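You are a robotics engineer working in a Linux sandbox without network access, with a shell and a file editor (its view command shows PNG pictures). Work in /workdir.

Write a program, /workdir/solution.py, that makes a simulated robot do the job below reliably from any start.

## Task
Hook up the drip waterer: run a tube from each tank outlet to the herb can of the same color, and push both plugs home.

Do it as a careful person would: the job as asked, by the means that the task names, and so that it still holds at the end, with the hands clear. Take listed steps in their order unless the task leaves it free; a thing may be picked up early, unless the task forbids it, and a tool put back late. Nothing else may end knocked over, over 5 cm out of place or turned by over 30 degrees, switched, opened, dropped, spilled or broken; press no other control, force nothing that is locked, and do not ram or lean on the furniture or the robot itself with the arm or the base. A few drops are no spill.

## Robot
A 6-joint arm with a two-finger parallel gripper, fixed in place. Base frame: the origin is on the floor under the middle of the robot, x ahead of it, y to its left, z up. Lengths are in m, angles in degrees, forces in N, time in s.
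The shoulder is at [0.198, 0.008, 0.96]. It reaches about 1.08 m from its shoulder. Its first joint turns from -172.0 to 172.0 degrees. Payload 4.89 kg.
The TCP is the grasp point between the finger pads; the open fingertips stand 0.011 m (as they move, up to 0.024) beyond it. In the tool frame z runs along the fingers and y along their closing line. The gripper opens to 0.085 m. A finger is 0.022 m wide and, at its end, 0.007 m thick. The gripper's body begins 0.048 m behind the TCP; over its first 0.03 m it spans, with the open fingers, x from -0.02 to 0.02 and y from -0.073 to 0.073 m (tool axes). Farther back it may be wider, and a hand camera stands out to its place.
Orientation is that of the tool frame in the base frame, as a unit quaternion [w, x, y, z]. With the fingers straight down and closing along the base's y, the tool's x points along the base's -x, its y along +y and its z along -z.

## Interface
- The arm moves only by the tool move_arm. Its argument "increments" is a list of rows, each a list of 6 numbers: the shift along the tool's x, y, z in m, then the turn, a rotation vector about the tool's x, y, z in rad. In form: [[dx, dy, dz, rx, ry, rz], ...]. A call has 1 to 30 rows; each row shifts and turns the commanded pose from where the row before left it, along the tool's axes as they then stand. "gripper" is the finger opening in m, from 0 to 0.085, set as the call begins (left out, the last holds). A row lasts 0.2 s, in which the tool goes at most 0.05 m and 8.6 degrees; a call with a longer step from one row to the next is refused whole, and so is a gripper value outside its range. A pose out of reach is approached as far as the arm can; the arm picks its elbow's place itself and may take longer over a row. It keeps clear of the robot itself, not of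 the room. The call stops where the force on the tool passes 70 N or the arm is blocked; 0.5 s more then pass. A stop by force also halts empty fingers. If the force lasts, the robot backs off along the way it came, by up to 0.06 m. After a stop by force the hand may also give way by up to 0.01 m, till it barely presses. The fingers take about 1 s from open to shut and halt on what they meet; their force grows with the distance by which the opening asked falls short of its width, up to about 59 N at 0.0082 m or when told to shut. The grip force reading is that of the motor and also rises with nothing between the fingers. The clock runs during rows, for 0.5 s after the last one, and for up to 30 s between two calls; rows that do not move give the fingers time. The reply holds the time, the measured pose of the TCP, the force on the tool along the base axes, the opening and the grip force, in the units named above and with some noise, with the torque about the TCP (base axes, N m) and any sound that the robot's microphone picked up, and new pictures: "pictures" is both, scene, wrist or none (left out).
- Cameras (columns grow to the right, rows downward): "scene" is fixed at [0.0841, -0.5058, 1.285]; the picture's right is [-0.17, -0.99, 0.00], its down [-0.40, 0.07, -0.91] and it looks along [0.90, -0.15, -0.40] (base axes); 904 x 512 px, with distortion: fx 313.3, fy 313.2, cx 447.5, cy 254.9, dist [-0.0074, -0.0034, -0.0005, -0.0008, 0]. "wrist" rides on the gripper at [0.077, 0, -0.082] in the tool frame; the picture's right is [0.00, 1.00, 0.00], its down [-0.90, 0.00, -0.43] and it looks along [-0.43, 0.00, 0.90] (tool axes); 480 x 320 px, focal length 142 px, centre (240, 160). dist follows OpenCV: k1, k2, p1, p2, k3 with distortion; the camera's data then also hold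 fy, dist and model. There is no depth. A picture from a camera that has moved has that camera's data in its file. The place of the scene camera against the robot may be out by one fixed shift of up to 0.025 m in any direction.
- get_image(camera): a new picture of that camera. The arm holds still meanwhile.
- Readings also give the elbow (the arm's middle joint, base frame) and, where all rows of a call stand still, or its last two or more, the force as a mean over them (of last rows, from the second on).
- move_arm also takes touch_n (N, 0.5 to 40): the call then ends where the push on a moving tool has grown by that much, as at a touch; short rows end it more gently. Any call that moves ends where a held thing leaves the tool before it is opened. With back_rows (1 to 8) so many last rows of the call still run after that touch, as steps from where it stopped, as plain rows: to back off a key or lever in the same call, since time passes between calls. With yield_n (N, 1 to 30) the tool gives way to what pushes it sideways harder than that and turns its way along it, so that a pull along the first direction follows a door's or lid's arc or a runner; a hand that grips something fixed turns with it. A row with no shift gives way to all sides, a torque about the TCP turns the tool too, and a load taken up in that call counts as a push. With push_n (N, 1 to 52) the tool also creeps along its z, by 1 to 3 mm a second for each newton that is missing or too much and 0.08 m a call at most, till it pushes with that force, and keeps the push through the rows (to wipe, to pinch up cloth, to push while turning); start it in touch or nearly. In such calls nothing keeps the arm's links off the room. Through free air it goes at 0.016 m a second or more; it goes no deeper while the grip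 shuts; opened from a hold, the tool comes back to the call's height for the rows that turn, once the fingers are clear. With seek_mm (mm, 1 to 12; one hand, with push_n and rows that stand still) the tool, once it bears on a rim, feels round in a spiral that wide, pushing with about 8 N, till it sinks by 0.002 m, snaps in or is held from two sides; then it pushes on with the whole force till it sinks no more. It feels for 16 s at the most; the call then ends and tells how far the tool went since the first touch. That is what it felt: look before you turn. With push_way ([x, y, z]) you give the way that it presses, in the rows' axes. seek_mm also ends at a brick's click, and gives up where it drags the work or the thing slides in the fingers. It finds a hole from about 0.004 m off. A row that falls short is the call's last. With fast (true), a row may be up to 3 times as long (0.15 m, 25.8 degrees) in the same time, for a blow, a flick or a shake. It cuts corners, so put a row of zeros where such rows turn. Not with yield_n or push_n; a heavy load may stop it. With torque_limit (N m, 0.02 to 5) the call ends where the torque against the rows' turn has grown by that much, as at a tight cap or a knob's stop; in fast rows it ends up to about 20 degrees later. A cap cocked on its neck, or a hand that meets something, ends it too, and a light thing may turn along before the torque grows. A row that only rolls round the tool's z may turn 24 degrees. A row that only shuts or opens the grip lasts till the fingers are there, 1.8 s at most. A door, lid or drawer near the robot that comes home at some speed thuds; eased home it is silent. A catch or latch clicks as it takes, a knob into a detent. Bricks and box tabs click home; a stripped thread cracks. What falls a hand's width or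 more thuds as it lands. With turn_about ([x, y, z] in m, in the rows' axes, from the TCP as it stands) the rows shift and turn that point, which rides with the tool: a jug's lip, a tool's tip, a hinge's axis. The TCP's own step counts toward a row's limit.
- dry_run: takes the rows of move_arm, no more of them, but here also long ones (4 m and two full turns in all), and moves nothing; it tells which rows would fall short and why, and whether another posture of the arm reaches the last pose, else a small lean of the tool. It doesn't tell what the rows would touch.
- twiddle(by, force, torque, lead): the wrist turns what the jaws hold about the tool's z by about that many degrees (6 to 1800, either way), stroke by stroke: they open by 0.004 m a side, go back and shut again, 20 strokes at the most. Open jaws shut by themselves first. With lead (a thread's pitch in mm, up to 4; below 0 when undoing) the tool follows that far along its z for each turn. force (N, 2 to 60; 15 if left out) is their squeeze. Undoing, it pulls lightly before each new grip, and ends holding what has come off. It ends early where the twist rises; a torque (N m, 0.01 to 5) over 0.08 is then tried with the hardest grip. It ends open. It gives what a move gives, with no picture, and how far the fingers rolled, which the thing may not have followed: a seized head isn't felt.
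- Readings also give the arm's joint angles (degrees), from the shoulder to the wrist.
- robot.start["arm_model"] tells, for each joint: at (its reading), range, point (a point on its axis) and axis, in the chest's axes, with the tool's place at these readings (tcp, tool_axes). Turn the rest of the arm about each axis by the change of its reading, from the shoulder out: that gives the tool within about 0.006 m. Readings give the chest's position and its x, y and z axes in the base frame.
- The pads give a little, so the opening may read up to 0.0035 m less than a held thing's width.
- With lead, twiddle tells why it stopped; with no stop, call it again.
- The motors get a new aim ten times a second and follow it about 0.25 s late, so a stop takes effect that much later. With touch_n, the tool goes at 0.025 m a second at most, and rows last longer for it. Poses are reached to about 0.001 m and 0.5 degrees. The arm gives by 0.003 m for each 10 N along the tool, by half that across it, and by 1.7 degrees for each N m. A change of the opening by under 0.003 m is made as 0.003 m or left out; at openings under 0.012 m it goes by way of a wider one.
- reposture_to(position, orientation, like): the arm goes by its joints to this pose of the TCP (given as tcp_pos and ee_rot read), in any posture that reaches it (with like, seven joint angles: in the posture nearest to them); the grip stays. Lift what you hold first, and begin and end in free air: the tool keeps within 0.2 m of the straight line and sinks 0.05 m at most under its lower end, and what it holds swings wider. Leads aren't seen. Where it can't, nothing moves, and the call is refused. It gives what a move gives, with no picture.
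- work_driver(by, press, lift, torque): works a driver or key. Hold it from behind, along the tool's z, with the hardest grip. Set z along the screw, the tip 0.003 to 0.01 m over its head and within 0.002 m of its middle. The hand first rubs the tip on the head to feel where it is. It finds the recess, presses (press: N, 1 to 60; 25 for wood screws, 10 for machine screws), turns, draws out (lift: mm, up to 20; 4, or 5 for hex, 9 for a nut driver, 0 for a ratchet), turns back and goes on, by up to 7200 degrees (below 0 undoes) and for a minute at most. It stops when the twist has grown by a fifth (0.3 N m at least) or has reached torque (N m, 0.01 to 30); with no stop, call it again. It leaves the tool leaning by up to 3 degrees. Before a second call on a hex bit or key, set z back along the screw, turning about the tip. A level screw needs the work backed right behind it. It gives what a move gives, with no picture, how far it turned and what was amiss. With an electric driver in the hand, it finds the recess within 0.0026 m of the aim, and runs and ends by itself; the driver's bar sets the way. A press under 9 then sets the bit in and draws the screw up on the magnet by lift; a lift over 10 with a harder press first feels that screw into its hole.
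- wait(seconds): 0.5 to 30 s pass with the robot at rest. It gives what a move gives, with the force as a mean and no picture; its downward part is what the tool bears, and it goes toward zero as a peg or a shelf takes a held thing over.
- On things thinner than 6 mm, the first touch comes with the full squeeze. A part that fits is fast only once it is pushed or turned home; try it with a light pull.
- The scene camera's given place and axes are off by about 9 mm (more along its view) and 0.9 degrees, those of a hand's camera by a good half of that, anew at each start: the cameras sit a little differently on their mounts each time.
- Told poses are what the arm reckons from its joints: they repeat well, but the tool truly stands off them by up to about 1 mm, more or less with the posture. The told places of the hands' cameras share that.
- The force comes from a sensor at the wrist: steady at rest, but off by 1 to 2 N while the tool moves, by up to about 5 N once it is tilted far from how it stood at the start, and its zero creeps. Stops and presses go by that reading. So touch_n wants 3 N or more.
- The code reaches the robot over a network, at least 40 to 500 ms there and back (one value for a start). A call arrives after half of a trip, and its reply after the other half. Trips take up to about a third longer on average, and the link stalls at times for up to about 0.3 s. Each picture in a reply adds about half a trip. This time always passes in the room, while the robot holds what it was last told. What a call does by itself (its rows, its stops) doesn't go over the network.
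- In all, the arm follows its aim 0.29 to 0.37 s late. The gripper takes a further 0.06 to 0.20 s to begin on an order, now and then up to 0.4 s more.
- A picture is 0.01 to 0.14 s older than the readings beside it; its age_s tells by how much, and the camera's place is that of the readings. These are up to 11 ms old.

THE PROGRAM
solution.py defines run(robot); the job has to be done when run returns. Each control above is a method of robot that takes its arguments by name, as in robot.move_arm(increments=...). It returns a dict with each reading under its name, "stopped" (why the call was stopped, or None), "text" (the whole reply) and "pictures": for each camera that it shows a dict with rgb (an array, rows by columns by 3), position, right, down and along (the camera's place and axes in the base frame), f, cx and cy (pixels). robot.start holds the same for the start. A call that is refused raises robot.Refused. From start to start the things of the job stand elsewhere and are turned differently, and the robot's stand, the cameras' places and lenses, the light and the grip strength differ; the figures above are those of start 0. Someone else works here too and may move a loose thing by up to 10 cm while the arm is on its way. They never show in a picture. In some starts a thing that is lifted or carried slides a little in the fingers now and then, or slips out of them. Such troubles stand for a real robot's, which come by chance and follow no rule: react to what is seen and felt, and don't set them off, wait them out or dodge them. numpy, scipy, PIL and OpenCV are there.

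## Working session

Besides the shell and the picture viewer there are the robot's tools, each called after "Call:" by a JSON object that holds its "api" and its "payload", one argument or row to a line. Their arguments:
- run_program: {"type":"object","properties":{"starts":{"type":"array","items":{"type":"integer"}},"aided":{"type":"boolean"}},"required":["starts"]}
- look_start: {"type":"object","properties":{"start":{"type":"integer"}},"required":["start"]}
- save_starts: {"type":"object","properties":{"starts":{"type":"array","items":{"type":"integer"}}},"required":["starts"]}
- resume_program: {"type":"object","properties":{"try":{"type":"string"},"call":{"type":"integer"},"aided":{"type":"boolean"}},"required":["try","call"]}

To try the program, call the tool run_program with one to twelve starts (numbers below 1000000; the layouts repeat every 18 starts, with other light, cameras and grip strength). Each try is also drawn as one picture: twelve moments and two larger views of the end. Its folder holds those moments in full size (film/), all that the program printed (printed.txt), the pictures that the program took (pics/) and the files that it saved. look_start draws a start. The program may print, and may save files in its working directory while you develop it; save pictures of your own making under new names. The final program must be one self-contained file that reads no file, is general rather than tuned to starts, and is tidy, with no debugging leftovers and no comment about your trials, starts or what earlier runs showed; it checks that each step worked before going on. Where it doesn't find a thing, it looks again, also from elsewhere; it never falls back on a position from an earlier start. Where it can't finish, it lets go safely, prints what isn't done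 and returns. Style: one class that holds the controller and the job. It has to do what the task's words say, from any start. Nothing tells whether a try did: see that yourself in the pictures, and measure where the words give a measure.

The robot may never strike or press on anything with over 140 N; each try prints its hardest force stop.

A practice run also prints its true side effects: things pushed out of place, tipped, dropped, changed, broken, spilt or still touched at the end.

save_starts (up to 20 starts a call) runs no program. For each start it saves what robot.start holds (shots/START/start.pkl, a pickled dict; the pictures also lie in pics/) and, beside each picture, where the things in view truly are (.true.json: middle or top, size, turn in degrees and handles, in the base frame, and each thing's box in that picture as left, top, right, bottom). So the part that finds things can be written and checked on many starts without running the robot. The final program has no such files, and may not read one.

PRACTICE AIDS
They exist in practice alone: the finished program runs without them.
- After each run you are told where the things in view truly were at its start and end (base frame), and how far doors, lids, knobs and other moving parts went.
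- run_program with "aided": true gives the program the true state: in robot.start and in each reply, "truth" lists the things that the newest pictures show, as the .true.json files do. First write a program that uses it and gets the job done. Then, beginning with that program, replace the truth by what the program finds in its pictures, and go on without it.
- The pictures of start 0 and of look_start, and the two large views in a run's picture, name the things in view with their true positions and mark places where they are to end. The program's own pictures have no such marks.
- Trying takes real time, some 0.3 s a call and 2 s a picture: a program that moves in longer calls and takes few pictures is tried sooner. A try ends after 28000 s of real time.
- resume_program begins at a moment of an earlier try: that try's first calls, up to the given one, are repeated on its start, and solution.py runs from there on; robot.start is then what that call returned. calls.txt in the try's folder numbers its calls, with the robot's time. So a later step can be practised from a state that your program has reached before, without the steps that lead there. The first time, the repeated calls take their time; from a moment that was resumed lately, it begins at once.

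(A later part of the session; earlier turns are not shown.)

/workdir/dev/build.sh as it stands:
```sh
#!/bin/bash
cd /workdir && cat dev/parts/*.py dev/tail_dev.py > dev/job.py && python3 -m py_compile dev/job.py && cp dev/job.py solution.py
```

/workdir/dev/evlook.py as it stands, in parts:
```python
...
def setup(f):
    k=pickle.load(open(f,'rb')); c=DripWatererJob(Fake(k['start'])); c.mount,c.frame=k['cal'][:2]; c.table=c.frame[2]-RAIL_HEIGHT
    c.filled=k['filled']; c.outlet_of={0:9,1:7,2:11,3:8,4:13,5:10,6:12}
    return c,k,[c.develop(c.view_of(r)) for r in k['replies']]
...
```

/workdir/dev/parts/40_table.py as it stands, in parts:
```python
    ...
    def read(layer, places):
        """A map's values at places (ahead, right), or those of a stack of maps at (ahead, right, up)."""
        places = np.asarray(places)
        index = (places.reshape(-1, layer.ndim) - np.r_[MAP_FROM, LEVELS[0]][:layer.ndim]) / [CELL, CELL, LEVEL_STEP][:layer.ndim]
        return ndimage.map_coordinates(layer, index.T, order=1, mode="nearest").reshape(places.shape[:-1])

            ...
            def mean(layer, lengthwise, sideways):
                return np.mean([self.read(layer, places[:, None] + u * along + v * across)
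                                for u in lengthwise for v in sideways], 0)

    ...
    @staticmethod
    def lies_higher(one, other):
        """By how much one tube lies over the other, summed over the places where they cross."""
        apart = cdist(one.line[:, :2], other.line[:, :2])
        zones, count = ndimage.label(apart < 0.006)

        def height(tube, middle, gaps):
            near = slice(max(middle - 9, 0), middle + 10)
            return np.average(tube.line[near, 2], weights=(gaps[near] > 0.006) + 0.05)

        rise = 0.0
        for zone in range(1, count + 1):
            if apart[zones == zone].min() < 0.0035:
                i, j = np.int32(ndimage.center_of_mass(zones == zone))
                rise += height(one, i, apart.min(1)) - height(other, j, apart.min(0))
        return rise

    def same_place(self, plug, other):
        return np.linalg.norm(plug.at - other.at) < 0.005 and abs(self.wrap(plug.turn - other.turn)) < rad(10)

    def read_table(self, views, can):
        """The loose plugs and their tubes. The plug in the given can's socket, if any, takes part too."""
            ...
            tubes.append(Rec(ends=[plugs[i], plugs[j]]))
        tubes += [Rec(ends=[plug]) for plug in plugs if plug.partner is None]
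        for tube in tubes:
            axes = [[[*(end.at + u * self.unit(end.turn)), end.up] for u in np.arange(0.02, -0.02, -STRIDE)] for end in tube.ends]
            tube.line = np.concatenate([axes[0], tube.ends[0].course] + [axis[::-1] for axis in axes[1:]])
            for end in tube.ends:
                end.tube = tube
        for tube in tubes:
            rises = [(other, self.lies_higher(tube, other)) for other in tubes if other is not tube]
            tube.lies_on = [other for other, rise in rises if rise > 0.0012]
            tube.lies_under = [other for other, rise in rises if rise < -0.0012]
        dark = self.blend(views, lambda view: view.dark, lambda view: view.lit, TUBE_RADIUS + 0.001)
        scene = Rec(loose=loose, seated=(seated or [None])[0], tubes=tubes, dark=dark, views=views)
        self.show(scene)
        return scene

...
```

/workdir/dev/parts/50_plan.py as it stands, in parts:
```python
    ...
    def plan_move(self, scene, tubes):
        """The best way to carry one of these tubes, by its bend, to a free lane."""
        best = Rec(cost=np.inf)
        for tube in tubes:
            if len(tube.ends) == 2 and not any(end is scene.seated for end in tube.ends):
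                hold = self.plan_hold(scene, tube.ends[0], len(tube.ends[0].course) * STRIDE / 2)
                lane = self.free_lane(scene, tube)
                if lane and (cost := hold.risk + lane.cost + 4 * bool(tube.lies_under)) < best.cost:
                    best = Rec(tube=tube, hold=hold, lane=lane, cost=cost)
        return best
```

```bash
        """Brings the plug in the hand before the socket, over the loose tubes and round the ones that are hooked up."""
        home = self.socket_pose(socket, self.pose[TILT])
        before = self.changed(home, ahead=home[AHEAD] - STANDOFF)
        crowded = self.under_arcs(self.pose[RIGHT], home[RIGHT])
        back = self.changed(self.pose, ahead=min(self.pose[AHEAD], AISLE + 0.015 if crowded else -0.06))
        if socket < SOCKETS:
            high = 0.085 if abs(home[RIGHT] - back[RIGHT]) > 0.04 else back[HEIGHT]
            way = [back, self.changed(back, up=high), self.changed(home, ahead=back[AHEAD], up=high),
                   self.changed(home, ahead=back[AHEAD], up=back[HEIGHT])]
        else:
            can = next(self.seat(can) for can, outlet in self.outlet_of.items() if outlet == socket)
            right = can[RIGHT] + np.clip(back[RIGHT] - can[RIGHT], -0.07, 0.07)
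            way = [back, self.changed(home, ahead=-0.11, right=right, up=0.12, roll=0),
                   self.changed(home, ahead=-0.06, right=right, up=0.19, roll=0),
                   self.changed(home, ahead=0.03, up=0.195), self.changed(before, up=0.18)]
        reply = self.travel(*map(self.within_reach, way), before, step=0.025, rest=1)
        return not reply["stopped"] and self.holds_plug()

    def line_up(self, socket):
        """Looks how the plug sits in the fingers; gives the pose in which it would be home, or None."""
        home = self.socket_pose(socket, self.pose[TILT])
        if home is None:
            return None
        before = self.changed(home, ahead=home[AHEAD] - STANDOFF)
        view = self.view_after(self.travel(before, rest=2, pictures="wrist"))
        seen = self.measure_plug(view, before[:3], rad(np.arange(-40, 41, 2)))
        self.say(" before", socket, self.gap, seen.score, np.degrees(seen.pitch), seen.offset * 1e3)
        if not self.holds_plug() or seen.score < 0.55:
            return None
        if abs(seen.pitch) < rad(7) and abs(seen.offset) < 0.003:
            return home
        along = np.clip(seen.offset, -0.002, 0.002) * seen.way[AHEAD]
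        shift = np.array([along, 0, (seen.offset - along * seen.way[AHEAD]) / seen.way[HEIGHT]])
        pos, axes = self.tool_at(home)
        in_hand = (self.spot(*(home[:3] + shift)) - pos) @ axes
        home = self.socket_pose(socket, home[TILT] - seen.pitch * (abs(seen.pitch) > rad(5)))
        if home is None or not rad(-5) < home[TILT] < rad(50):
            return None
        pos, axes = self.tool_at(home)
        home[:3] += self.seat(socket) - self.local(pos + axes @ in_hand)
        self.say(" corrected", home[:3] - self.seat(socket), np.degrees(home[TILT]))
        return home if self.clearance(self.changed(home, ahead=home[AHEAD] - 0.002), 0.015, socket) > 0 else None

    def press_home(self, home, seek):
        """Pushes the plug in, a little harder each time, till it snaps. With seek it first feels for the hole."""
        home_pos, _ = self.tool_at(home)
        self.travel(self.changed(home, ahead=home[AHEAD] - 0.013), step=0.005, rest=2)
        idle = self.force
        if seek:
            reply = self.run_rows([STILL] * 10, push_n=10, push_way=(self.axes.T @ self.heading(self.frame[3])).tolist(), seek_mm=6)
            self.pose = home + np.r_[(self.pos - home_pos) @ self.waterer_axes(), 0, 0, 0]
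        else:
            reply = self.nudge([0.012, 0, 0], rows=4, rest=2)
        while True:
            load, depth = (self.force - idle) @ self.waterer_axes(), (self.pos - home_pos) @ self.heading(self.frame[3])
            snapped = "snap" in (reply.get("heard") or "")
            self.say("  push", -load[AHEAD], depth * 1e3, load, reply.get("heard"), self.gap, seek and reply["stopped"])
            on_the_face = depth < -0.005 and -load[AHEAD] > 12
            if snapped or on_the_face or -load[AHEAD] > 48 or depth > 0.009:
                break
            reply = self.nudge([0.004, *np.clip(load[1:] * 0.0002, -0.001, 0.001)], rows=2, rest=2)
        self.nudge([home[AHEAD] + depth - self.pose[AHEAD], 0, 0], rows=3, rest=1)
        return snapped

    def plug_in(self, scene, grip):
        """Takes a plug off the table and pushes it home. If that fails it is laid back on the table."""
        if not self.take_plug(grip):
            return False
        if self.carry_to(grip.socket):
            for seek in (False, True, True):
                home = self.line_up(grip.socket)
                if home is None:
                    break
                if self.press_home(home, seek):
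                    self.filled.add(grip.socket)
                    self.let_go(0.025)
                    return True
                self.travel(self.changed(self.pose, ahead=home[AHEAD] - STANDOFF), step=0.005)
        self.say("FAILED to plug in", grip.socket)
        if self.gap > 0.003:
            self.lay_down(self.free_place(scene, grip.plug, grip.plug.at))
        return False

    def lay_down(self, at):
        self.travel(self.changed(self.pose, up=self.pose[HEIGHT] + HOVER * (self.pose[HEIGHT] > 0.1)))
        self.to_aisle()
        pose = np.r_[at, PLUG_RADIUS + 0.001, 0, self.pose[TILT], 0]
        over = self.changed(pose, up=RAIL_HEIGHT + 0.004)
        self.travel(self.within_reach(self.changed(over, ahead=AISLE)), over)
        self.lower_to(pose)
        self.let_go(0.026)

    def take_seated_plug(self, socket, out=0.0):
        """Closes the fingers on the plug in a socket, which stands out by this much; gives the hand's pose at home."""
        home = next(pose for tilt in (18, 24, 30, 35) if (pose := self.socket_pose(socket, rad(tilt))) is not None)
        pose = self.changed(home, ahead=home[AHEAD] - out)
        if self.hover_over(pose, 0.028) and self.lower_to(pose):
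            self.set_fingers(0.0)
            if self.holds_plug():
                return home
        self.let_go(0.028)
        return None

    def unplug(self, scene, can):
        """Pulls the plug out of a can's socket and draws its whole tube back onto the open table."""
        self.say("unplug", can)
        home = self.take_seated_plug(can)
        if home is None:
            return
        self.travel(self.changed(home, ahead=home[AHEAD] - 0.04), step=0.004, rest=2)
        if not self.holds_plug():
            self.let_go(0.025)
            return
        self.filled.discard(can)
        side = self.free_side(home[RIGHT])
        far = self.changed(home, ahead=-0.26, right=np.clip(home[RIGHT] + side * 0.12, -0.3, 0.3), up=0.08, roll=0)
        self.travel(self.changed(far, ahead=AISLE, right=home[RIGHT]), self.within_reach(far), step=0.005, touch_n=8)
        self.lay_down(self.free_place(scene, scene.seated, np.array([-0.12, far[RIGHT]])))

    def draw_aside(self, scene, plug, wish):
        """Moves a plug that the fingers can't get at to a free place near the wished one, by its tube."""
        hold = self.plan_hold(scene, plug, 0.02)
        place = self.free_place(scene, plug, wish)
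        self.say("drag", plug.at, place)
        if hold.risk > 12 or not self.take_tube(hold):
            return False
        lifted = self.changed(self.pose, up=self.pose[HEIGHT] + 0.012)
        shift = place - plug.at
        back = self.changed(lifted, ahead=max(lifted[AHEAD] + shift[AHEAD], -0.27))
        aside = self.changed(back, right=lifted[RIGHT] + shift[RIGHT] + np.sign(shift[RIGHT]) * 0.2 * hold.behind)
        aside = self.within_reach(aside)
        self.travel(lifted, back, aside, step=0.015)
        self.lower_to(self.changed(aside, up=PLUG_RADIUS + 0.002))
        self.let_go(TUBE_OPENING)
        return True

    def move_tube(self, move):
        """Lifts a tube by its bend till both plugs hang free, and lays it down straight in its lane."""
        tube, hold, lane = move.tube, move.hold, move.lane
        self.say("move", tube.ends[0].at, tube.ends[1].at, "to", lane)
        if not self.take_tube(hold):
            return False
        start = self.pose
        tips = (tube.line[0, :2] + tube.line[-1, :2]) / 2
        way = tips - tube.line[len(tube.line) // 2, :2]
        heading = np.arctan2(way[1], way[0])
        hang = HANG + abs(hold.behind - PLUG_HALF - len(tube.ends[0].course) * STRIDE / 2)
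        tips[AHEAD] = min(tips[AHEAD], -0.12 if self.under_arcs(tips[RIGHT], start[RIGHT]) else -0.04)
        turn = start[TURN] + self.wrap(lane.turn - heading)
        if not self.reachable(np.r_[lane.tips, hang, turn, 0, 0], 0):
            turn -= np.sign(turn) * 2 * np.pi

        def swing(about, heading, turn, angles):
            return [np.r_[about - hang * np.cos(angle) * self.unit(heading), max(hang * np.sin(angle), 0.02), turn, 0, 0]
                    for angle in rad(np.array(angles))]

        rise = swing(tips, heading, start[TURN], (10, 30, 50, 70, 90))
        fall = swing(lane.tips, lane.turn, turn, (90, 75, 60, 45, 30, 15, 0))
        aisle = AISLE if self.under_arcs(tips[RIGHT], lane.tips[RIGHT]) else -0.05
        across = [self.changed(pose, ahead=min(pose[AHEAD], aisle), up=hang + 0.035) for pose in (rise[-1], fall[0])]
        self.travel(*map(self.within_reach, rise + across + [self.changed(fall[0], up=hang + 0.03)]), step=0.02, rest=5,
                    pictures="scene")
        self.say(" carried", self.gap)
        self.travel(*map(self.within_reach, fall), step=0.02)
        self.lower_to(self.changed(self.pose, up=PLUG_RADIUS + 0.002))
        self.let_go(TUBE_OPENING)
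        return True

EOF
cat > dev/parts/70_job.py <<'EOF'
    # The job

    def free_side(self, right):
        done = [self.seat(socket)[RIGHT] for socket in self.filled if socket < SOCKETS]
        return 1 if right > np.mean(done or [0]) else -1

    def tidy(self, scene, tubes, limit):
        """Moves one of these tubes to a free lane, if that is easy enough and hasn't been tried too often."""
        move = self.plan_move(scene, tubes)
        if move.cost > limit or self.moves_in_a_row >= 6:
            if tubes: self.say("no move", move.cost)
            return False
        self.moves_in_a_row += 1
        self.move_tube(move)
        return True

    def start_tube(self):
        """Takes one step toward getting the next tube's first plug into a can's socket."""
        scene = self.look_over_table()
        starts = self.plan_starts(scene)
        if not starts:
            return
        best, wished = starts[0], min(starts, key=lambda start: start.wish)
        if self.tidy(scene, [tube for tube in scene.tubes if tube.lies_on], 5):
            return
        if best.grip.risk > 4 or best.cost > wished.wish + 3:
            self.say("wished", wished.plug.at, wished.wish, wished.grip.risk, "best", best.plug.at, best.cost)
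            if self.tidy(scene, [wished.plug.tube], 7):
                return
        if best.grip.risk > 4:
            plug = wished.plug
            side = np.sign(plug.at[RIGHT] - plug.partner.at[RIGHT]) if plug.partner else self.free_side(plug.at[RIGHT])
            self.draw_aside(scene, plug, plug.at + [-0.05, side * 0.05])
            return
        self.say("START", best.grip.socket, best.cost)
        self.strangers = best.plug.odds
        if self.plug_in(scene, best.grip):
            self.moves_in_a_row = 0

    def finish_tube(self, can):
        """Takes one step toward getting the other plug of this can's tube into its tank outlet."""
        scene = self.look_over_table(can)
        plug = scene.seated.partner
        self.say("FINISH", can, plug and plug.at, plug and plug.doubt)
        self.strangers = [(other, 0.6 * odds) for other, odds in scene.seated.odds]
        if plug is None or self.moves_in_a_row > 8:
            self.moves_in_a_row = 0
            self.unplug(scene, can)
            return
        if self.tidy(scene, plug.tube.lies_under, 7):
            return
        grip = self.plan_grip(scene, plug, self.outlet_of[can])
        if grip.risk > 4 or plug.doubt > 0.3:
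            self.say(" risk", grip.risk)
            self.moves_in_a_row += 1
            side = np.sign(plug.at[RIGHT] - self.seat(can)[RIGHT]) * (plug.doubt > 0.3) or self.free_side(self.seat(can)[RIGHT])
            self.draw_aside(scene, plug, plug.at + [-0.05, side * 0.05])
        elif self.plug_in(scene, grip):
            self.moves_in_a_row = 0

    def loose_seats(self):
        """Looks at every plug that should be home; gives by how much each one stands out that is not."""
        out = {}
        for row, ahead, up in ((range(SOCKETS), AISLE + 0.03, 0.10), (range(SOCKETS, 2 * SOCKETS), 0.02, 0.23)):
            self.to_aisle(up)
            seen = {socket: [] for socket in row}
            for right in (-0.16, -0.055, 0.055, 0.16):
                pose = self.within_reach(np.array([ahead, right, up, 0, rad(12), 0]))
                view = self.view_after(self.travel(self.changed(pose, ahead=self.pose[AHEAD]), pose, rest=2, gripper=0.085, pictures="wrist"))
                for socket in row:
                    if abs(self.seat(socket)[RIGHT] - right) < 0.12:
                        fit = self.measure_plug(view, self.seat(socket), [0.0])
                        seen[socket].append((round(float(fit.score), 2), round(fit.offset / fit.way[AHEAD] * 1e3, 1)))
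            self.say("seats", seen)
        self.to_aisle()
        return out

    def work(self):
        if self.frame is None:
            self.survey()
        for _ in range(45):
            if len(self.filled) == 2 * SOCKETS:
                self.loose_seats()
                break
            self.checkpoint()
            half_done = [can for can, outlet in self.outlet_of.items() if can in self.filled and outlet not in self.filled]
            if half_done:
                self.finish_tube(half_done[0])
            else:
                self.start_tube()
        print("filled", sorted(self.filled))
EOF
python3 - <<'EOF'
p='/workdir/dev/parts/00_head.py'; s=open(p).read()
s=s.replace("""HOVER = 0.035
""","""HOVER, STANDOFF = 0.035, 0.02
TUBE_OPENING = 0.018
HANG = 0.205
""")
s=s.replace("""# The map of the table top.
""","""# The map of the table top.
TABLE_LEFT, TABLE_RIGHT = -0.40, 0.45
""")
open(p,'w').write(s)
p='/workdir/dev/tail_dev.py'; s=open(p).read()
s=s.replace('''

import pickle, time''','''
    def checkpoint(self):
        n = len(self.robot.log) - 1 + getattr(self, 'first_call', 0)
        state = {k: v for k, v in self.__dict__.items() if k not in ('robot', 'first_call')}
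        state['strangers'] = [(Rec(at=p.at, turn=p.turn), o) for p, o in self.strangers]
        pickle.dump(state, open(f'state_{n:03d}.pkl', 'wb'))
        if len(self.robot.log) > getattr(self, 'max_calls', 700): raise RuntimeError('too many calls')


import pickle, time''')
s=s.replace('''np.round([p.doubt for p in done], 1))''','''np.round([p.doubt for p in done], 1), "on", [(round(t.line[:, 1].mean(), 2), round(o.line[:, 1].mean(), 2)) for t in scene.tubes for o in t.lies_on])''')
open(p,'w').write(s)
EOF
cat > dev/resume.sh <<'EOF'
#!/bin/bash
# dev/resume.sh rundir call [max_calls]: solution.py goes on from the checkpoint of that run
cd /workdir && cat dev/parts/*.py dev/tail_dev.py > solution.py && cat >> solution.py <<EOT

def run(robot):
    L = Logged(robot)
    job = DripWatererJob.__new__(DripWatererJob)
    job.robot = L
    job.__dict__.update(pickle.load(open('/workdir/$1/state_%03d.pkl' % $2, 'rb')))
    job.first_call = $2; job.max_calls = ${3:-700}
    job.note(robot.start)
    try:
        job.work()
    except Exception:
        job.say(traceback.format_exc().replace("\n", " | ")); print(traceback.format_exc()[-300:])
    finally:
        pickle.dump(L.log, open('log.pkl', 'wb')); pickle.dump((job.mount, job.frame), open('cal.pkl', 'wb'))
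EOT
python3 -m py_compile solution.py
EOF
chmod +x dev/resume.sh; sed -i 's/START|FINISH|drag/START|FINISH|move |wished|corrected|drag/' dev/ev.sh; dev/build.sh
cat > tmp/pl.py <<'EOF'
import sys; sys.path.insert(0,'/workdir/dev')
from evlook import *
from view import sheet
np.set_printoptions(precision=2,suppress=True,linewidth=220)
ims=[]
for s in (0,1,2,4,7,10,12,14,17):
    c,k,V=setup(glob.glob(f'/workdir/tmp/looks/*start{s}_017.pkl')[0]); sc=c.read_table(V,k['socket'])
    t0=time.time(); st=c.plan_starts(sc); t1=time.time(); m=c.plan_move(sc,[t for t in sc.tubes if t.lies_on])
    print(s,[(round(t.line[:, 1].mean(), 2).item(), round(o.line[:, 1].mean(), 2).item()) for t in sc.tubes for o in t.lies_on],'start',st[0].plug.at,st[0].grip.socket,round(st[0].cost,1),'move',round(m.cost,1),m.cost<99 and (round(m.hold.risk,1),m.hold.behind),round(t1-t0,1),round(time.time()-t1,1))
    im=sc.picture; px=lambda p:(int((p[1]-MAP_FROM[1])/CELL)-25,int(367-1-(p[0]-MAP_FROM[0])/CELL)-40)
    if m.cost<99:
        cv2.circle(im,px(m.hold.at),7,(0,0,255),1); cv2.line(im,px(m.lane.tips),px(m.lane.tips-HANG*c.unit(m.lane.turn)),(0,0,0),3)
    cv2.circle(im,px(st[0].plug.at),12,(255,255,255),1)
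    ims.append(im)
sheet(ims,'/workdir/tmp/v.png',3)
EOF
python3 tmp/pl.py
```

```text
0 [(-0.02, 0.07)] start [-0.02 -0.03] 3 1.8 move 3.3 (np.float64(2.5), 0.16999999999999998) 0.1 0.3
1 [(0.13, 0.09), (-0.29, -0.28), (0.03, 0.09)] start [-0.04 -0.08] 2 1.9 move 0.6 (np.float64(0.4), 0.194) 0.1 0.6
2 [(-0.02, -0.04)] start [-0.03  0.17] 5 1.4 move 1.0 (np.float64(0.4), 0.194) 0.1 0.2
4 [(0.19, 0.19)] start [-0.04 -0.17] 1 1.5 move 1.4 (np.float64(1.1), 0.182) 0.1 0.2
7 [(0.02, 0.07), (0.25, 0.2)] start [-0.09 -0.08] 2 1.5 move 1.3 (np.float64(0.4), 0.194) 0.0 0.4
10 [] start [-0.06  0.01] 4 1.7 move inf False 0.1 0.0
12 [(-0.31, -0.26), (0.14, 0.09), (-0.09, -0.12)] start [-0.03 -0.03] 3 2.1 move 0.6 (np.float64(0.4), 0.194) 0.1 0.6
14 [(-0.09, -0.05)] start [-0.1  -0.08] 2 1.3 move 3.2 (np.float64(2.9), 0.10200000000000001) 0.1 0.2
17 [(-0.09, -0.06), (0.01, -0.06)] start [-0.1   0.18] 5 1.2 move 1.3 (np.float64(0.6), 0.194) 0.1 0.4
```

View /workdir/tmp/v.png

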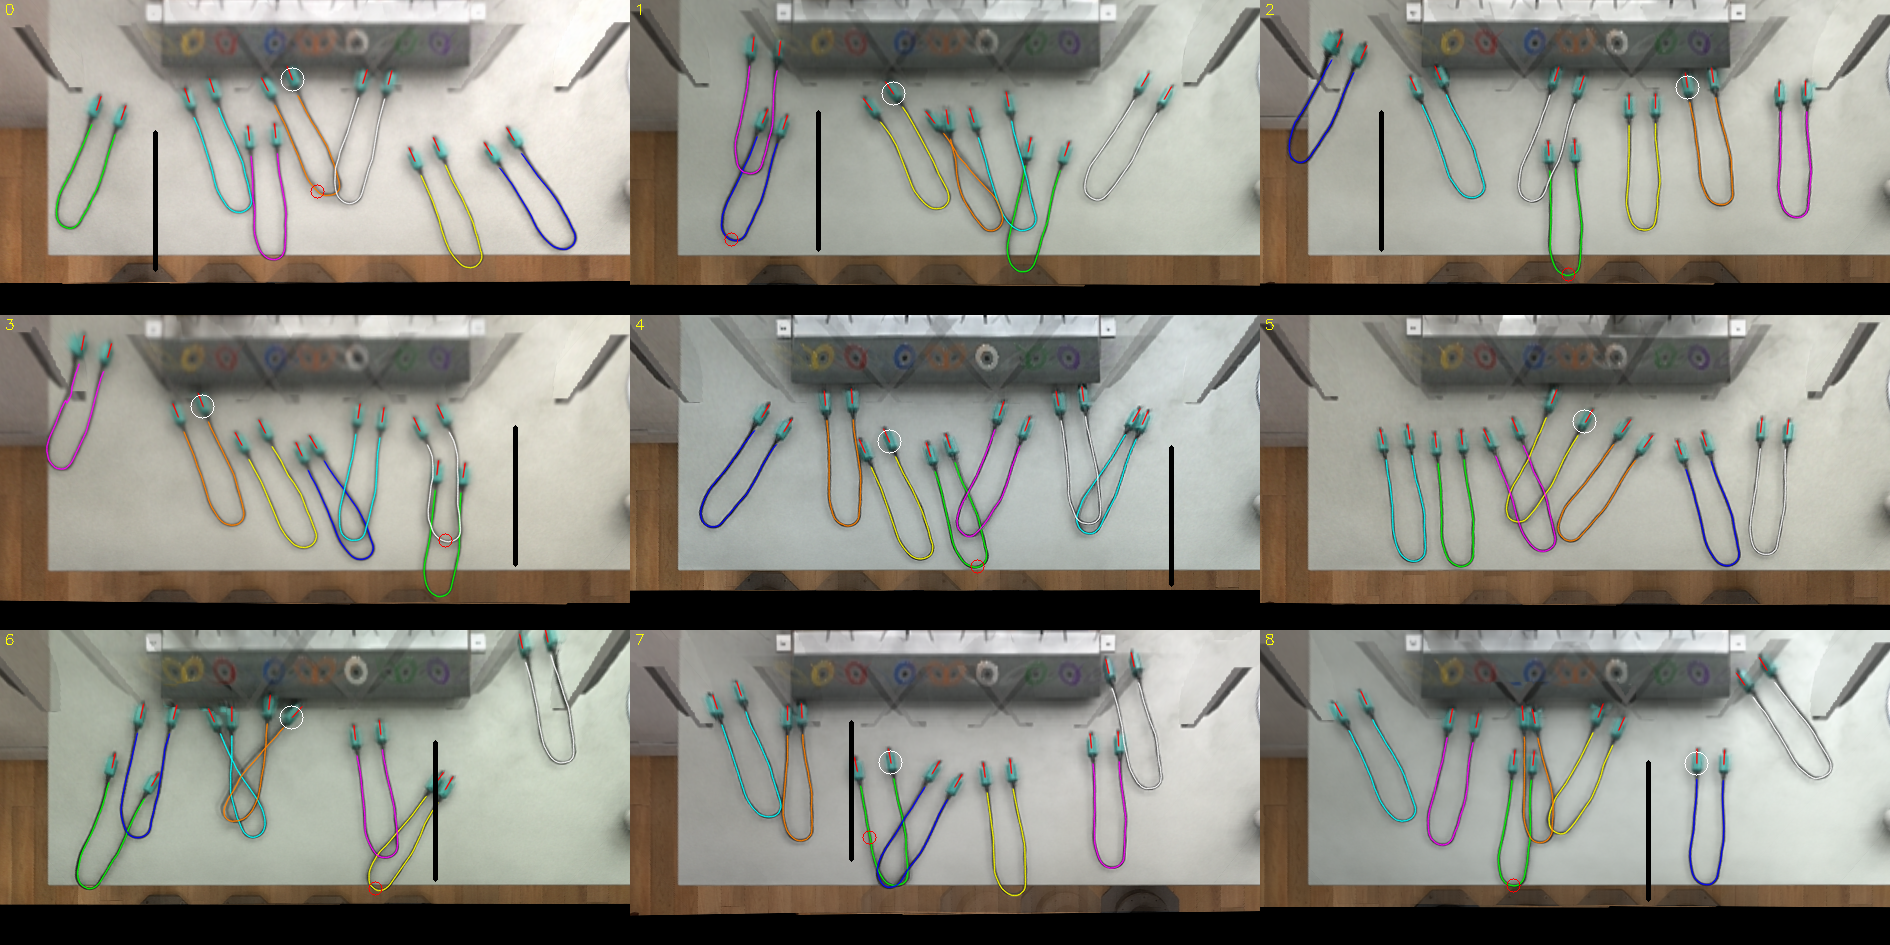

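```bash
cd /workdir; cat > tmp/zones.py <<'EOF'
import sys; sys.path.insert(0,'/workdir/dev')
from evlook import *
import itertools
for s in (0,1,2,4,7,10,12,13,14,16,17):
    c,k,V=setup(glob.glob(f'/workdir/tmp/looks/*start{s}_017.pkl')[0]); sc=c.read_table(V,k['socket'])
    for one,other in itertools.combinations(sc.tubes,2):
        apart = cdist(one.line[:, :2], other.line[:, :2]); zones, count = ndimage.label(apart < 0.006)
        def height(tube, middle, gaps):
            near = slice(max(middle - 9, 0), middle + 10)
            return np.average(tube.line[near, 2], weights=(gaps[near] > 0.006) + 0.05)
        o=[]
        for z in range(1,count+1):
            i,j=np.int32(ndimage.center_of_mass(zones == z)); o.append('(%d,%d d%.1f h%.1f/%.1f)'%(i,j,apart[zones==z].min()*1e3,height(one, i, apart.min(1))*1e3,height(other, j, apart.min(0))*1e3))
        if o: print(s,'%.2f %.2f'%(one.line[:,1].mean(),other.line[:,1].mean()),*o)
EOF
python3 tmp/zones.py
```

```text
0 -0.07 -0.14 (79,59 d3.0 h2.1/1.9) (83,63 d6.0 h2.8/2.0)
0 -0.02 0.07 (54,47 d1.4 h7.3/2.4) (63,39 d1.2 h3.2/5.0)
1 0.13 0.09 (11,76 d1.1 h6.1/2.3) (33,46 d0.4 h5.5/3.3)
1 -0.29 -0.28 (82,50 d1.8 h5.7/2.2)
1 0.09 0.03 (37,44 d0.4 h3.3/5.8)
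2 -0.02 -0.04 (13,39 d1.6 h5.7/1.9)
4 0.19 0.19 (9,74 d5.5 h7.4/2.4) (19,62 d1.1 h3.9/3.6) (81,41 d0.6 h2.7/5.3) (85,38 d5.9 h3.5/4.2) (99,23 d5.7 h6.4/3.1)
4 0.03 0.07 (65,61 d0.6 h3.2/5.6) (81,31 d2.2 h5.6/2.4)
7 0.02 0.07 (22,70 d1.3 h6.3/2.6) (36,44 d0.9 h4.0/5.9)
7 0.25 0.20 (59,47 d1.4 h6.1/2.9) (76,72 d1.4 h5.9/2.6)
10 -0.05 -0.08 (35,30 d1.5 h6.8/3.5) (50,70 d1.7 h6.9/4.3) (64,81 d2.0 h3.5/5.9) (79,15 d1.3 h2.8/6.1)
12 -0.31 -0.26 (80,48 d1.1 h6.1/2.4) (104,79 d5.8 h7.5/2.1) (105,80 d4.4 h7.5/2.1)
12 0.14 0.09 (27,64 d1.4 h5.1/2.0) (38,49 d1.0 h6.0/2.3)
12 -0.12 -0.09 (31,41 d1.1 h3.7/13.3) (41,56 d1.1 h2.4/7.7) (68,67 d1.3 h6.7/3.6) (78,33 d1.9 h8.5/13.2)
13 -0.29 -0.20 (102,74 d3.7 h7.4/1.9)
13 0.13 0.10 (15,33 d1.7 h4.7/5.9) (79,49 d2.0 h2.2/4.9) (104,80 d2.0 h7.4/2.2)
14 -0.09 -0.05 (42,47 d0.7 h5.6/2.3) (48,53 d5.7 h6.5/5.9) (51,57 d1.8 h6.7/6.2) (59,65 d1.3 h7.1/2.9) (78,25 d1.2 h3.3/5.4)
14 -0.29 -0.22 (57,36 d3.9 h2.8/4.4)
16 -0.20 -0.13 (19,39 d0.8 h3.3/3.2) (31,51 d6.0 h1.3/2.1)
16 0.03 -0.03 (47,32 d1.9 h1.5/5.0) (70,16 d0.8 h1.9/6.1)
17 -0.09 -0.06 (74,48 d1.1 h4.8/2.4) (77,45 d5.8 h4.2/2.6)
17 0.01 -0.06 (54,61 d0.8 h7.7/2.5) (58,65 d5.8 h5.7/3.2) (62,69 d1.6 h2.3/5.7)
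```

```bash
cd /workdir; python3 - <<'EOF'
p='/workdir/dev/parts/40_table.py'; s=open(p).read()
a=s.index("    def lies_higher("); b=s.index("    def same_place(")
s=s[:a]+'''    def crossings(one, other):
        """By how much one tube lies higher than the other, at each place where they cross."""
        apart = cdist(one.line[:, :2], other.line[:, :2])
        zones, count = ndimage.label(apart < 0.006)

        def height(tube, middle, gaps):
            near = slice(max(middle - 9, 0), middle + 10)
            return np.average(tube.line[near, 2], weights=(gaps[near] > 0.006) + 0.05)

        rises = []
        for zone in range(1, count + 1):
            i, j = np.int32(ndimage.center_of_mass(zones == zone))
            heights = height(one, i, apart.min(1)), height(other, j, apart.min(0))
            if apart[zones == zone].min() < 0.003 and max(heights) > 0.004:
                rises.append(heights[0] - heights[1])
        return rises

'''+s[b:]
s=s.replace('''            rises = [(other, self.lies_higher(tube, other)) for other in tubes if other is not tube]
            tube.lies_on = [other for other, rise in rises if rise > 0.0012]
            tube.lies_under = [other for other, rise in rises if rise < -0.0012]
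''','''            rises = [(other, rise) for other in tubes if other is not tube for rise in self.crossings(tube, other)]
            tube.lies_on = [other for other, rise in rises if rise > -0.0005]
            tube.lies_under = [other for other, rise in rises if rise < 0.0005]
''')
open(p,'w').write(s)
p='/workdir/dev/parts/50_plan.py'; s=open(p).read()
s=s.replace("hold.risk + lane.cost + 4 * bool(tube.lies_under))","hold.risk + lane.cost + 0.7 * len(tube.lies_under))")
open(p,'w').write(s)
p='/workdir/dev/parts/70_job.py'; s=open(p).read()
s=s.replace("[tube for tube in scene.tubes if tube.lies_on], 5)","[tube for tube in scene.tubes if tube.lies_on or tube.lies_under], 7)")
open(p,'w').write(s)
EOF
sed -i "s/getattr(self, 'max_calls', 700)/getattr(self, 'max_calls', 560)/" dev/tail_dev.py; dev/build.sh
```

```text
(no output)
```

Call:
{"api": "run_program", "payload": {
  "starts": [12,14,1,7],
  "aided": true
}}

```text
start 12: the program ran to its end; ended at 1279 s after 560 calls; force stops 0; side effects: dr tube1 is still touched; picture: runs/015_start12/film.png
truly, at the start (base frame, m): drip tube middle [0.284, 0.442, 0.744]; tube plug middle [0.37, 0.511, 0.747], turned -61.0 degrees; tube plug middle [0.393, 0.451, 0.748], turned -75.0 degrees; drip tube middle [0.381, 0.458, 0.743]; tube plug middle [0.452, 0.534, 0.747], turned -58.0 degrees; tube plug middle [0.486, 0.499, 0.747], turned -59.0 degrees; drip tube middle [0.484, 0.353, 0.746]; tube plug middle [0.526, 0.451, 0.747], turned 160.0 degrees; tube plug middle [0.545, 0.433, 0.749], turned 135.0 degrees; drip tube middle [0.51, 0.353, 0.749]; tube plug middle [0.595, 0.406, 0.748], turned 131.0 degrees; tube plug middle [0.614, 0.375, 0.747], turned 95.0 degrees; drip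 tube middle [0.61, 0.187, 0.743]; tube plug middle [0.657, 0.282, 0.747], turned -37.0 degrees; tube plug middle [0.689, 0.261, 0.747], turned -38.0 degrees; drip tube middle [0.594, 0.122, 0.745]
truly, at the end (base frame, m): drip tube middle [0.386, 0.37, 0.755]; tube plug middle [0.288, 0.278, 0.652], turned 36.0 degrees; tube plug middle [0.518, 0.5, 0.774], turned 120.0 degrees; drip tube middle [0.526, 0.499, 0.837]; tube plug middle [0.563, 0.455, 0.774], turned -45.0 degrees; drip tube middle [0.466, 0.157, 0.675]; tube plug middle [0.546, 0.259, 0.748], turned -32.0 degrees; tube plug middle [0.459, 0.149, 0.508], turned -128.0 degrees; drip tube middle [0.637, 0.021, 0.744]; tube plug middle [0.668, 0.116, 0.748], turned 170.0 degrees; tube plug middle [0.72, 0.085, 0.748], turned 127.0 degrees; drip tube middle [0.648, 0.322, 0.831]; tube plug middle [0.609, 0.409, 0.774], turned -45.0 degrees; tube plug middle [0.77, 0.39, 0.898], turned -45.0 degrees; drip tube middle [0.596, 0.071, 0.694]; tube plug middle [0.659, 0.199, 0.748], turned -22.0 degrees
t()
    ~~~~~~~~~~~~~~~^^
  File "solution.py", line 1287, in checkpoint
    if len(self.robot.log) > getattr(self, 'max_calls', 560): raise RuntimeError('too many calls')
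                                                              ^^^^^^^^^^^^^^^^^^^^^^^^^^^^^^^^^^^^
RuntimeError: too many calls

start 14: the program ran to its end; ended at 1284 s after 578 calls; force stops 0; side effects: dr tube1 a on the floor; dr tube1 b on the floor; dr tube3 a on the floor; dr tube3 b on the floor; picture: runs/015_start14/film.png
truly, at the start (base frame, m): drip tube middle [0.732, -0.471, 0.743]; tube plug middle [0.787, -0.56, 0.747], turned -162.0 degrees; tube plug middle [0.751, -0.579, 0.747], turned -161.0 degrees; drip tube middle [0.667, -0.44, 0.744]; tube plug middle [0.682, -0.543, 0.747], turned 179.0 degrees; tube plug middle [0.661, -0.547, 0.747], turned -175.0 degrees; drip tube middle [0.531, -0.37, 0.745]; tube plug middle [0.577, -0.467, 0.747], turned -170.0 degrees; tube plug middle [0.526, -0.48, 0.747], turned -170.0 degrees; drip tube middle [0.5, -0.363, 0.745]; tube plug middle [0.464, -0.464, 0.748], turned 148.0 degrees; tube plug middle [0.431, -0.444, 0.747], turned 150.0 degrees; drip tube middle [0.351, -0.357, 0.743]; tube plug middle [0.386, -0.459, 0.747], turned -172.0 degrees; tube plug middle [0.346, -0.465, 0.747], turned -172.0 degrees; drip tube middle [0.154, -0.516, 0.743]
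truly, at the end (base frame, m): drip tube middle [0.534, -0.536, 0.83]; tube plug middle [0.573, -0.669, 0.898], turned 180.0 degrees; tube plug middle [0.445, -0.57, 0.774], turned 180.0 degrees; drip tube middle [0.805, -0.251, 0.006]; drip tube middle [0.302, -0.557, 0.845]; tube plug middle [0.253, -0.67, 0.898], turned 0.0 degrees; tube plug middle [0.381, -0.57, 0.774], turned 0.0 degrees; drip tube middle [0.63, -0.177, 0.005]; drip tube middle [0.358, -0.361, 0.743]; tube plug middle [0.377, -0.466, 0.748], turned -180.0 degrees; tube plug middle [0.352, -0.467, 0.748], turned -173.0 degrees; drip tube middle [0.006, -0.461, 0.744]; tube plug middle [0.088, -0.402, 0.748], turned -62.0 degrees; tube plug middle [0.06, -0.377, 0.748], turned -22.0 degrees; drip tube middle [0.412, -0.561, 0.825]; tube plug middle [0.317, -0.57, 0.774], turned 179.0 degrees
t()
    ~~~~~~~~~~~~~~~^^
  File "solution.py", line 1287, in checkpoint
    if len(self.robot.log) > getattr(self, 'max_calls', 560): raise RuntimeError('too many calls')
                                                              ^^^^^^^^^^^^^^^^^^^^^^^^^^^^^^^^^^^^
RuntimeError: too many calls

start 1: the program ran to its end; ended at 1231 s after 574 calls; force stops 0; side effects: none; picture: runs/015_start1/film.png
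truly, at the start (base frame, m): drip tube middle [0.377, -0.319, 0.744]; tube plug middle [0.435, -0.407, 0.748], turned -157.0 degrees; tube plug middle [0.407, -0.422, 0.747], turned -154.0 degrees; drip tube middle [0.442, -0.399, 0.743]; tube plug middle [0.521, -0.471, 0.747], turned -144.0 degrees; tube plug middle [0.49, -0.496, 0.747], turned -143.0 degrees; drip tube middle [0.227, -0.53, 0.743]; tube plug middle [0.333, -0.537, 0.747], turned -99.0 degrees; tube plug middle [0.326, -0.576, 0.747], turned -99.0 degrees; drip tube middle [0.147, -0.563, 0.746]; tube plug middle [0.253, -0.589, 0.747], turned 82.0 degrees; tube plug middle [0.237, -0.603, 0.749], turned 56.0 degrees; drip tube middle [0.109, -0.607, 0.743]; tube plug middle [0.211, -0.632, 0.747], turned -119.0 degrees; tube plug middle [0.191, -0.685, 0.747], turned -124.0 degrees; drip tube middle [0.046, -0.586, 0.744]
truly, at the end (base frame, m): drip tube middle [0.356, -0.563, 0.842]; tube plug middle [0.41, -0.679, 0.898], turned -135.0 degrees; tube plug middle [0.429, -0.518, 0.774], turned -134.0 degrees; drip tube middle [0.45, -0.393, 0.743]; tube plug middle [0.522, -0.471, 0.748], turned -146.0 degrees; tube plug middle [0.489, -0.494, 0.748], turned -152.0 degrees; drip tube middle [0.329, -0.572, 0.841]; tube plug middle [0.293, -0.653, 0.774], turned -135.0 degrees; tube plug middle [0.455, -0.634, 0.898], turned -135.0 degrees; drip tube middle [0.289, -0.518, 0.758]; tube plug middle [0.3, -0.428, 0.749], turned -171.0 degrees; tube plug middle [0.384, -0.563, 0.774], turned 45.0 degrees; drip tube middle [0.257, -0.669, 0.835]; tube plug middle [0.339, -0.609, 0.774], turned -134.0 degrees; tube plug middle [0.319, -0.77, 0.898], turned -135.0 degrees; drip tube middle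 [-0.16, -0.727, 0.742]
t()
    ~~~~~~~~~~~~~~~^^
  File "solution.py", line 1287, in checkpoint
    if len(self.robot.log) > getattr(self, 'max_calls', 560): raise RuntimeError('too many calls')
                                                              ^^^^^^^^^^^^^^^^^^^^^^^^^^^^^^^^^^^^
RuntimeError: too many calls

start 7: the program ran to its end; ended at 1506 s after 576 calls; force stops 0; side effects: none; picture: runs/015_start7/film.png
truly, at the start (base frame, m): drip tube middle [0.528, -0.038, 0.743]; tube plug middle [0.627, -0.079, 0.747], turned -124.0 degrees; tube plug middle [0.605, -0.113, 0.747], turned -124.0 degrees; drip tube middle [0.539, -0.203, 0.743]; tube plug middle [0.643, -0.175, 0.747], turned -85.0 degrees; tube plug middle [0.646, -0.215, 0.747], turned -85.0 degrees; drip tube middle [0.484, -0.294, 0.743]; tube plug middle [0.573, -0.234, 0.747], turned -67.0 degrees; tube plug middle [0.589, -0.271, 0.747], turned -67.0 degrees; drip tube middle [0.474, -0.38, 0.744]; tube plug middle [0.568, -0.333, 0.747], turned -74.0 degrees; tube plug middle [0.58, -0.362, 0.748], turned -71.0 degrees; drip tube middle [0.519, -0.415, 0.744]; tube plug middle [0.628, -0.435, 0.747], turned -108.0 degrees; tube plug middle [0.605, -0.474, 0.747], turned -111.0 degrees; drip tube middle [0.542, -0.56, 0.743]
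truly, at the end (base frame, m): drip tube middle [0.642, -0.243, 0.842]; tube plug middle [0.77, -0.291, 0.898], turned -91.0 degrees; tube plug middle [0.67, -0.163, 0.774], turned -90.0 degrees; drip tube middle [0.65, -0.166, 0.84]; tube plug middle [0.77, -0.163, 0.898], turned -90.0 degrees; tube plug middle [0.669, -0.227, 0.774], turned -90.0 degrees; drip tube middle [0.663, -0.395, 0.819]; tube plug middle [0.67, -0.291, 0.774], turned -89.0 degrees; tube plug middle [0.77, -0.419, 0.898], turned -90.0 degrees; drip tube middle [0.637, -0.263, 0.832]; tube plug middle [0.77, -0.227, 0.897], turned -89.0 degrees; drip tube middle [0.467, -0.089, 0.746]; tube plug middle [0.574, -0.154, 0.748], turned 81.0 degrees; tube plug middle [0.559, 0.001, 0.748], turned 115.0 degrees; drip tube middle [0.402, -0.406, 0.742]; tube plug middle [0.502, -0.41, 0.748], turned 91.0 degrees
t()
    ~~~~~~~~~~~~~~~^^
  File "solution.py", line 1287, in checkpoint
    if len(self.robot.log) > getattr(self, 'max_calls', 560): raise RuntimeError('too many calls')
                                                              ^^^^^^^^^^^^^^^^^^^^^^^^^^^^^^^^^^^^
RuntimeError: too many calls
```

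```bash
cd /workdir && wc -l dev/parts/*.py dev/tail_dev.py && ls runs | tail -20
```

```text
  124 dev/parts/00_head.py
   91 dev/parts/10_motion.py
   39 dev/parts/20_camera.py
  164 dev/parts/30_survey.py
  317 dev/parts/40_table.py
  193 dev/parts/50_plan.py
  234 dev/parts/60_act.py
   91 dev/parts/70_job.py
   58 dev/tail_dev.py
 1311 total
010_start9
011_start0
011_start1
011_start12
011_start14
011_start15
011_start16
011_start17
011_start2
011_start4
011_start5
011_start7
011_start8
012_start3
013_start3
014_start3
015_start1
015_start12
015_start14
015_start7
```

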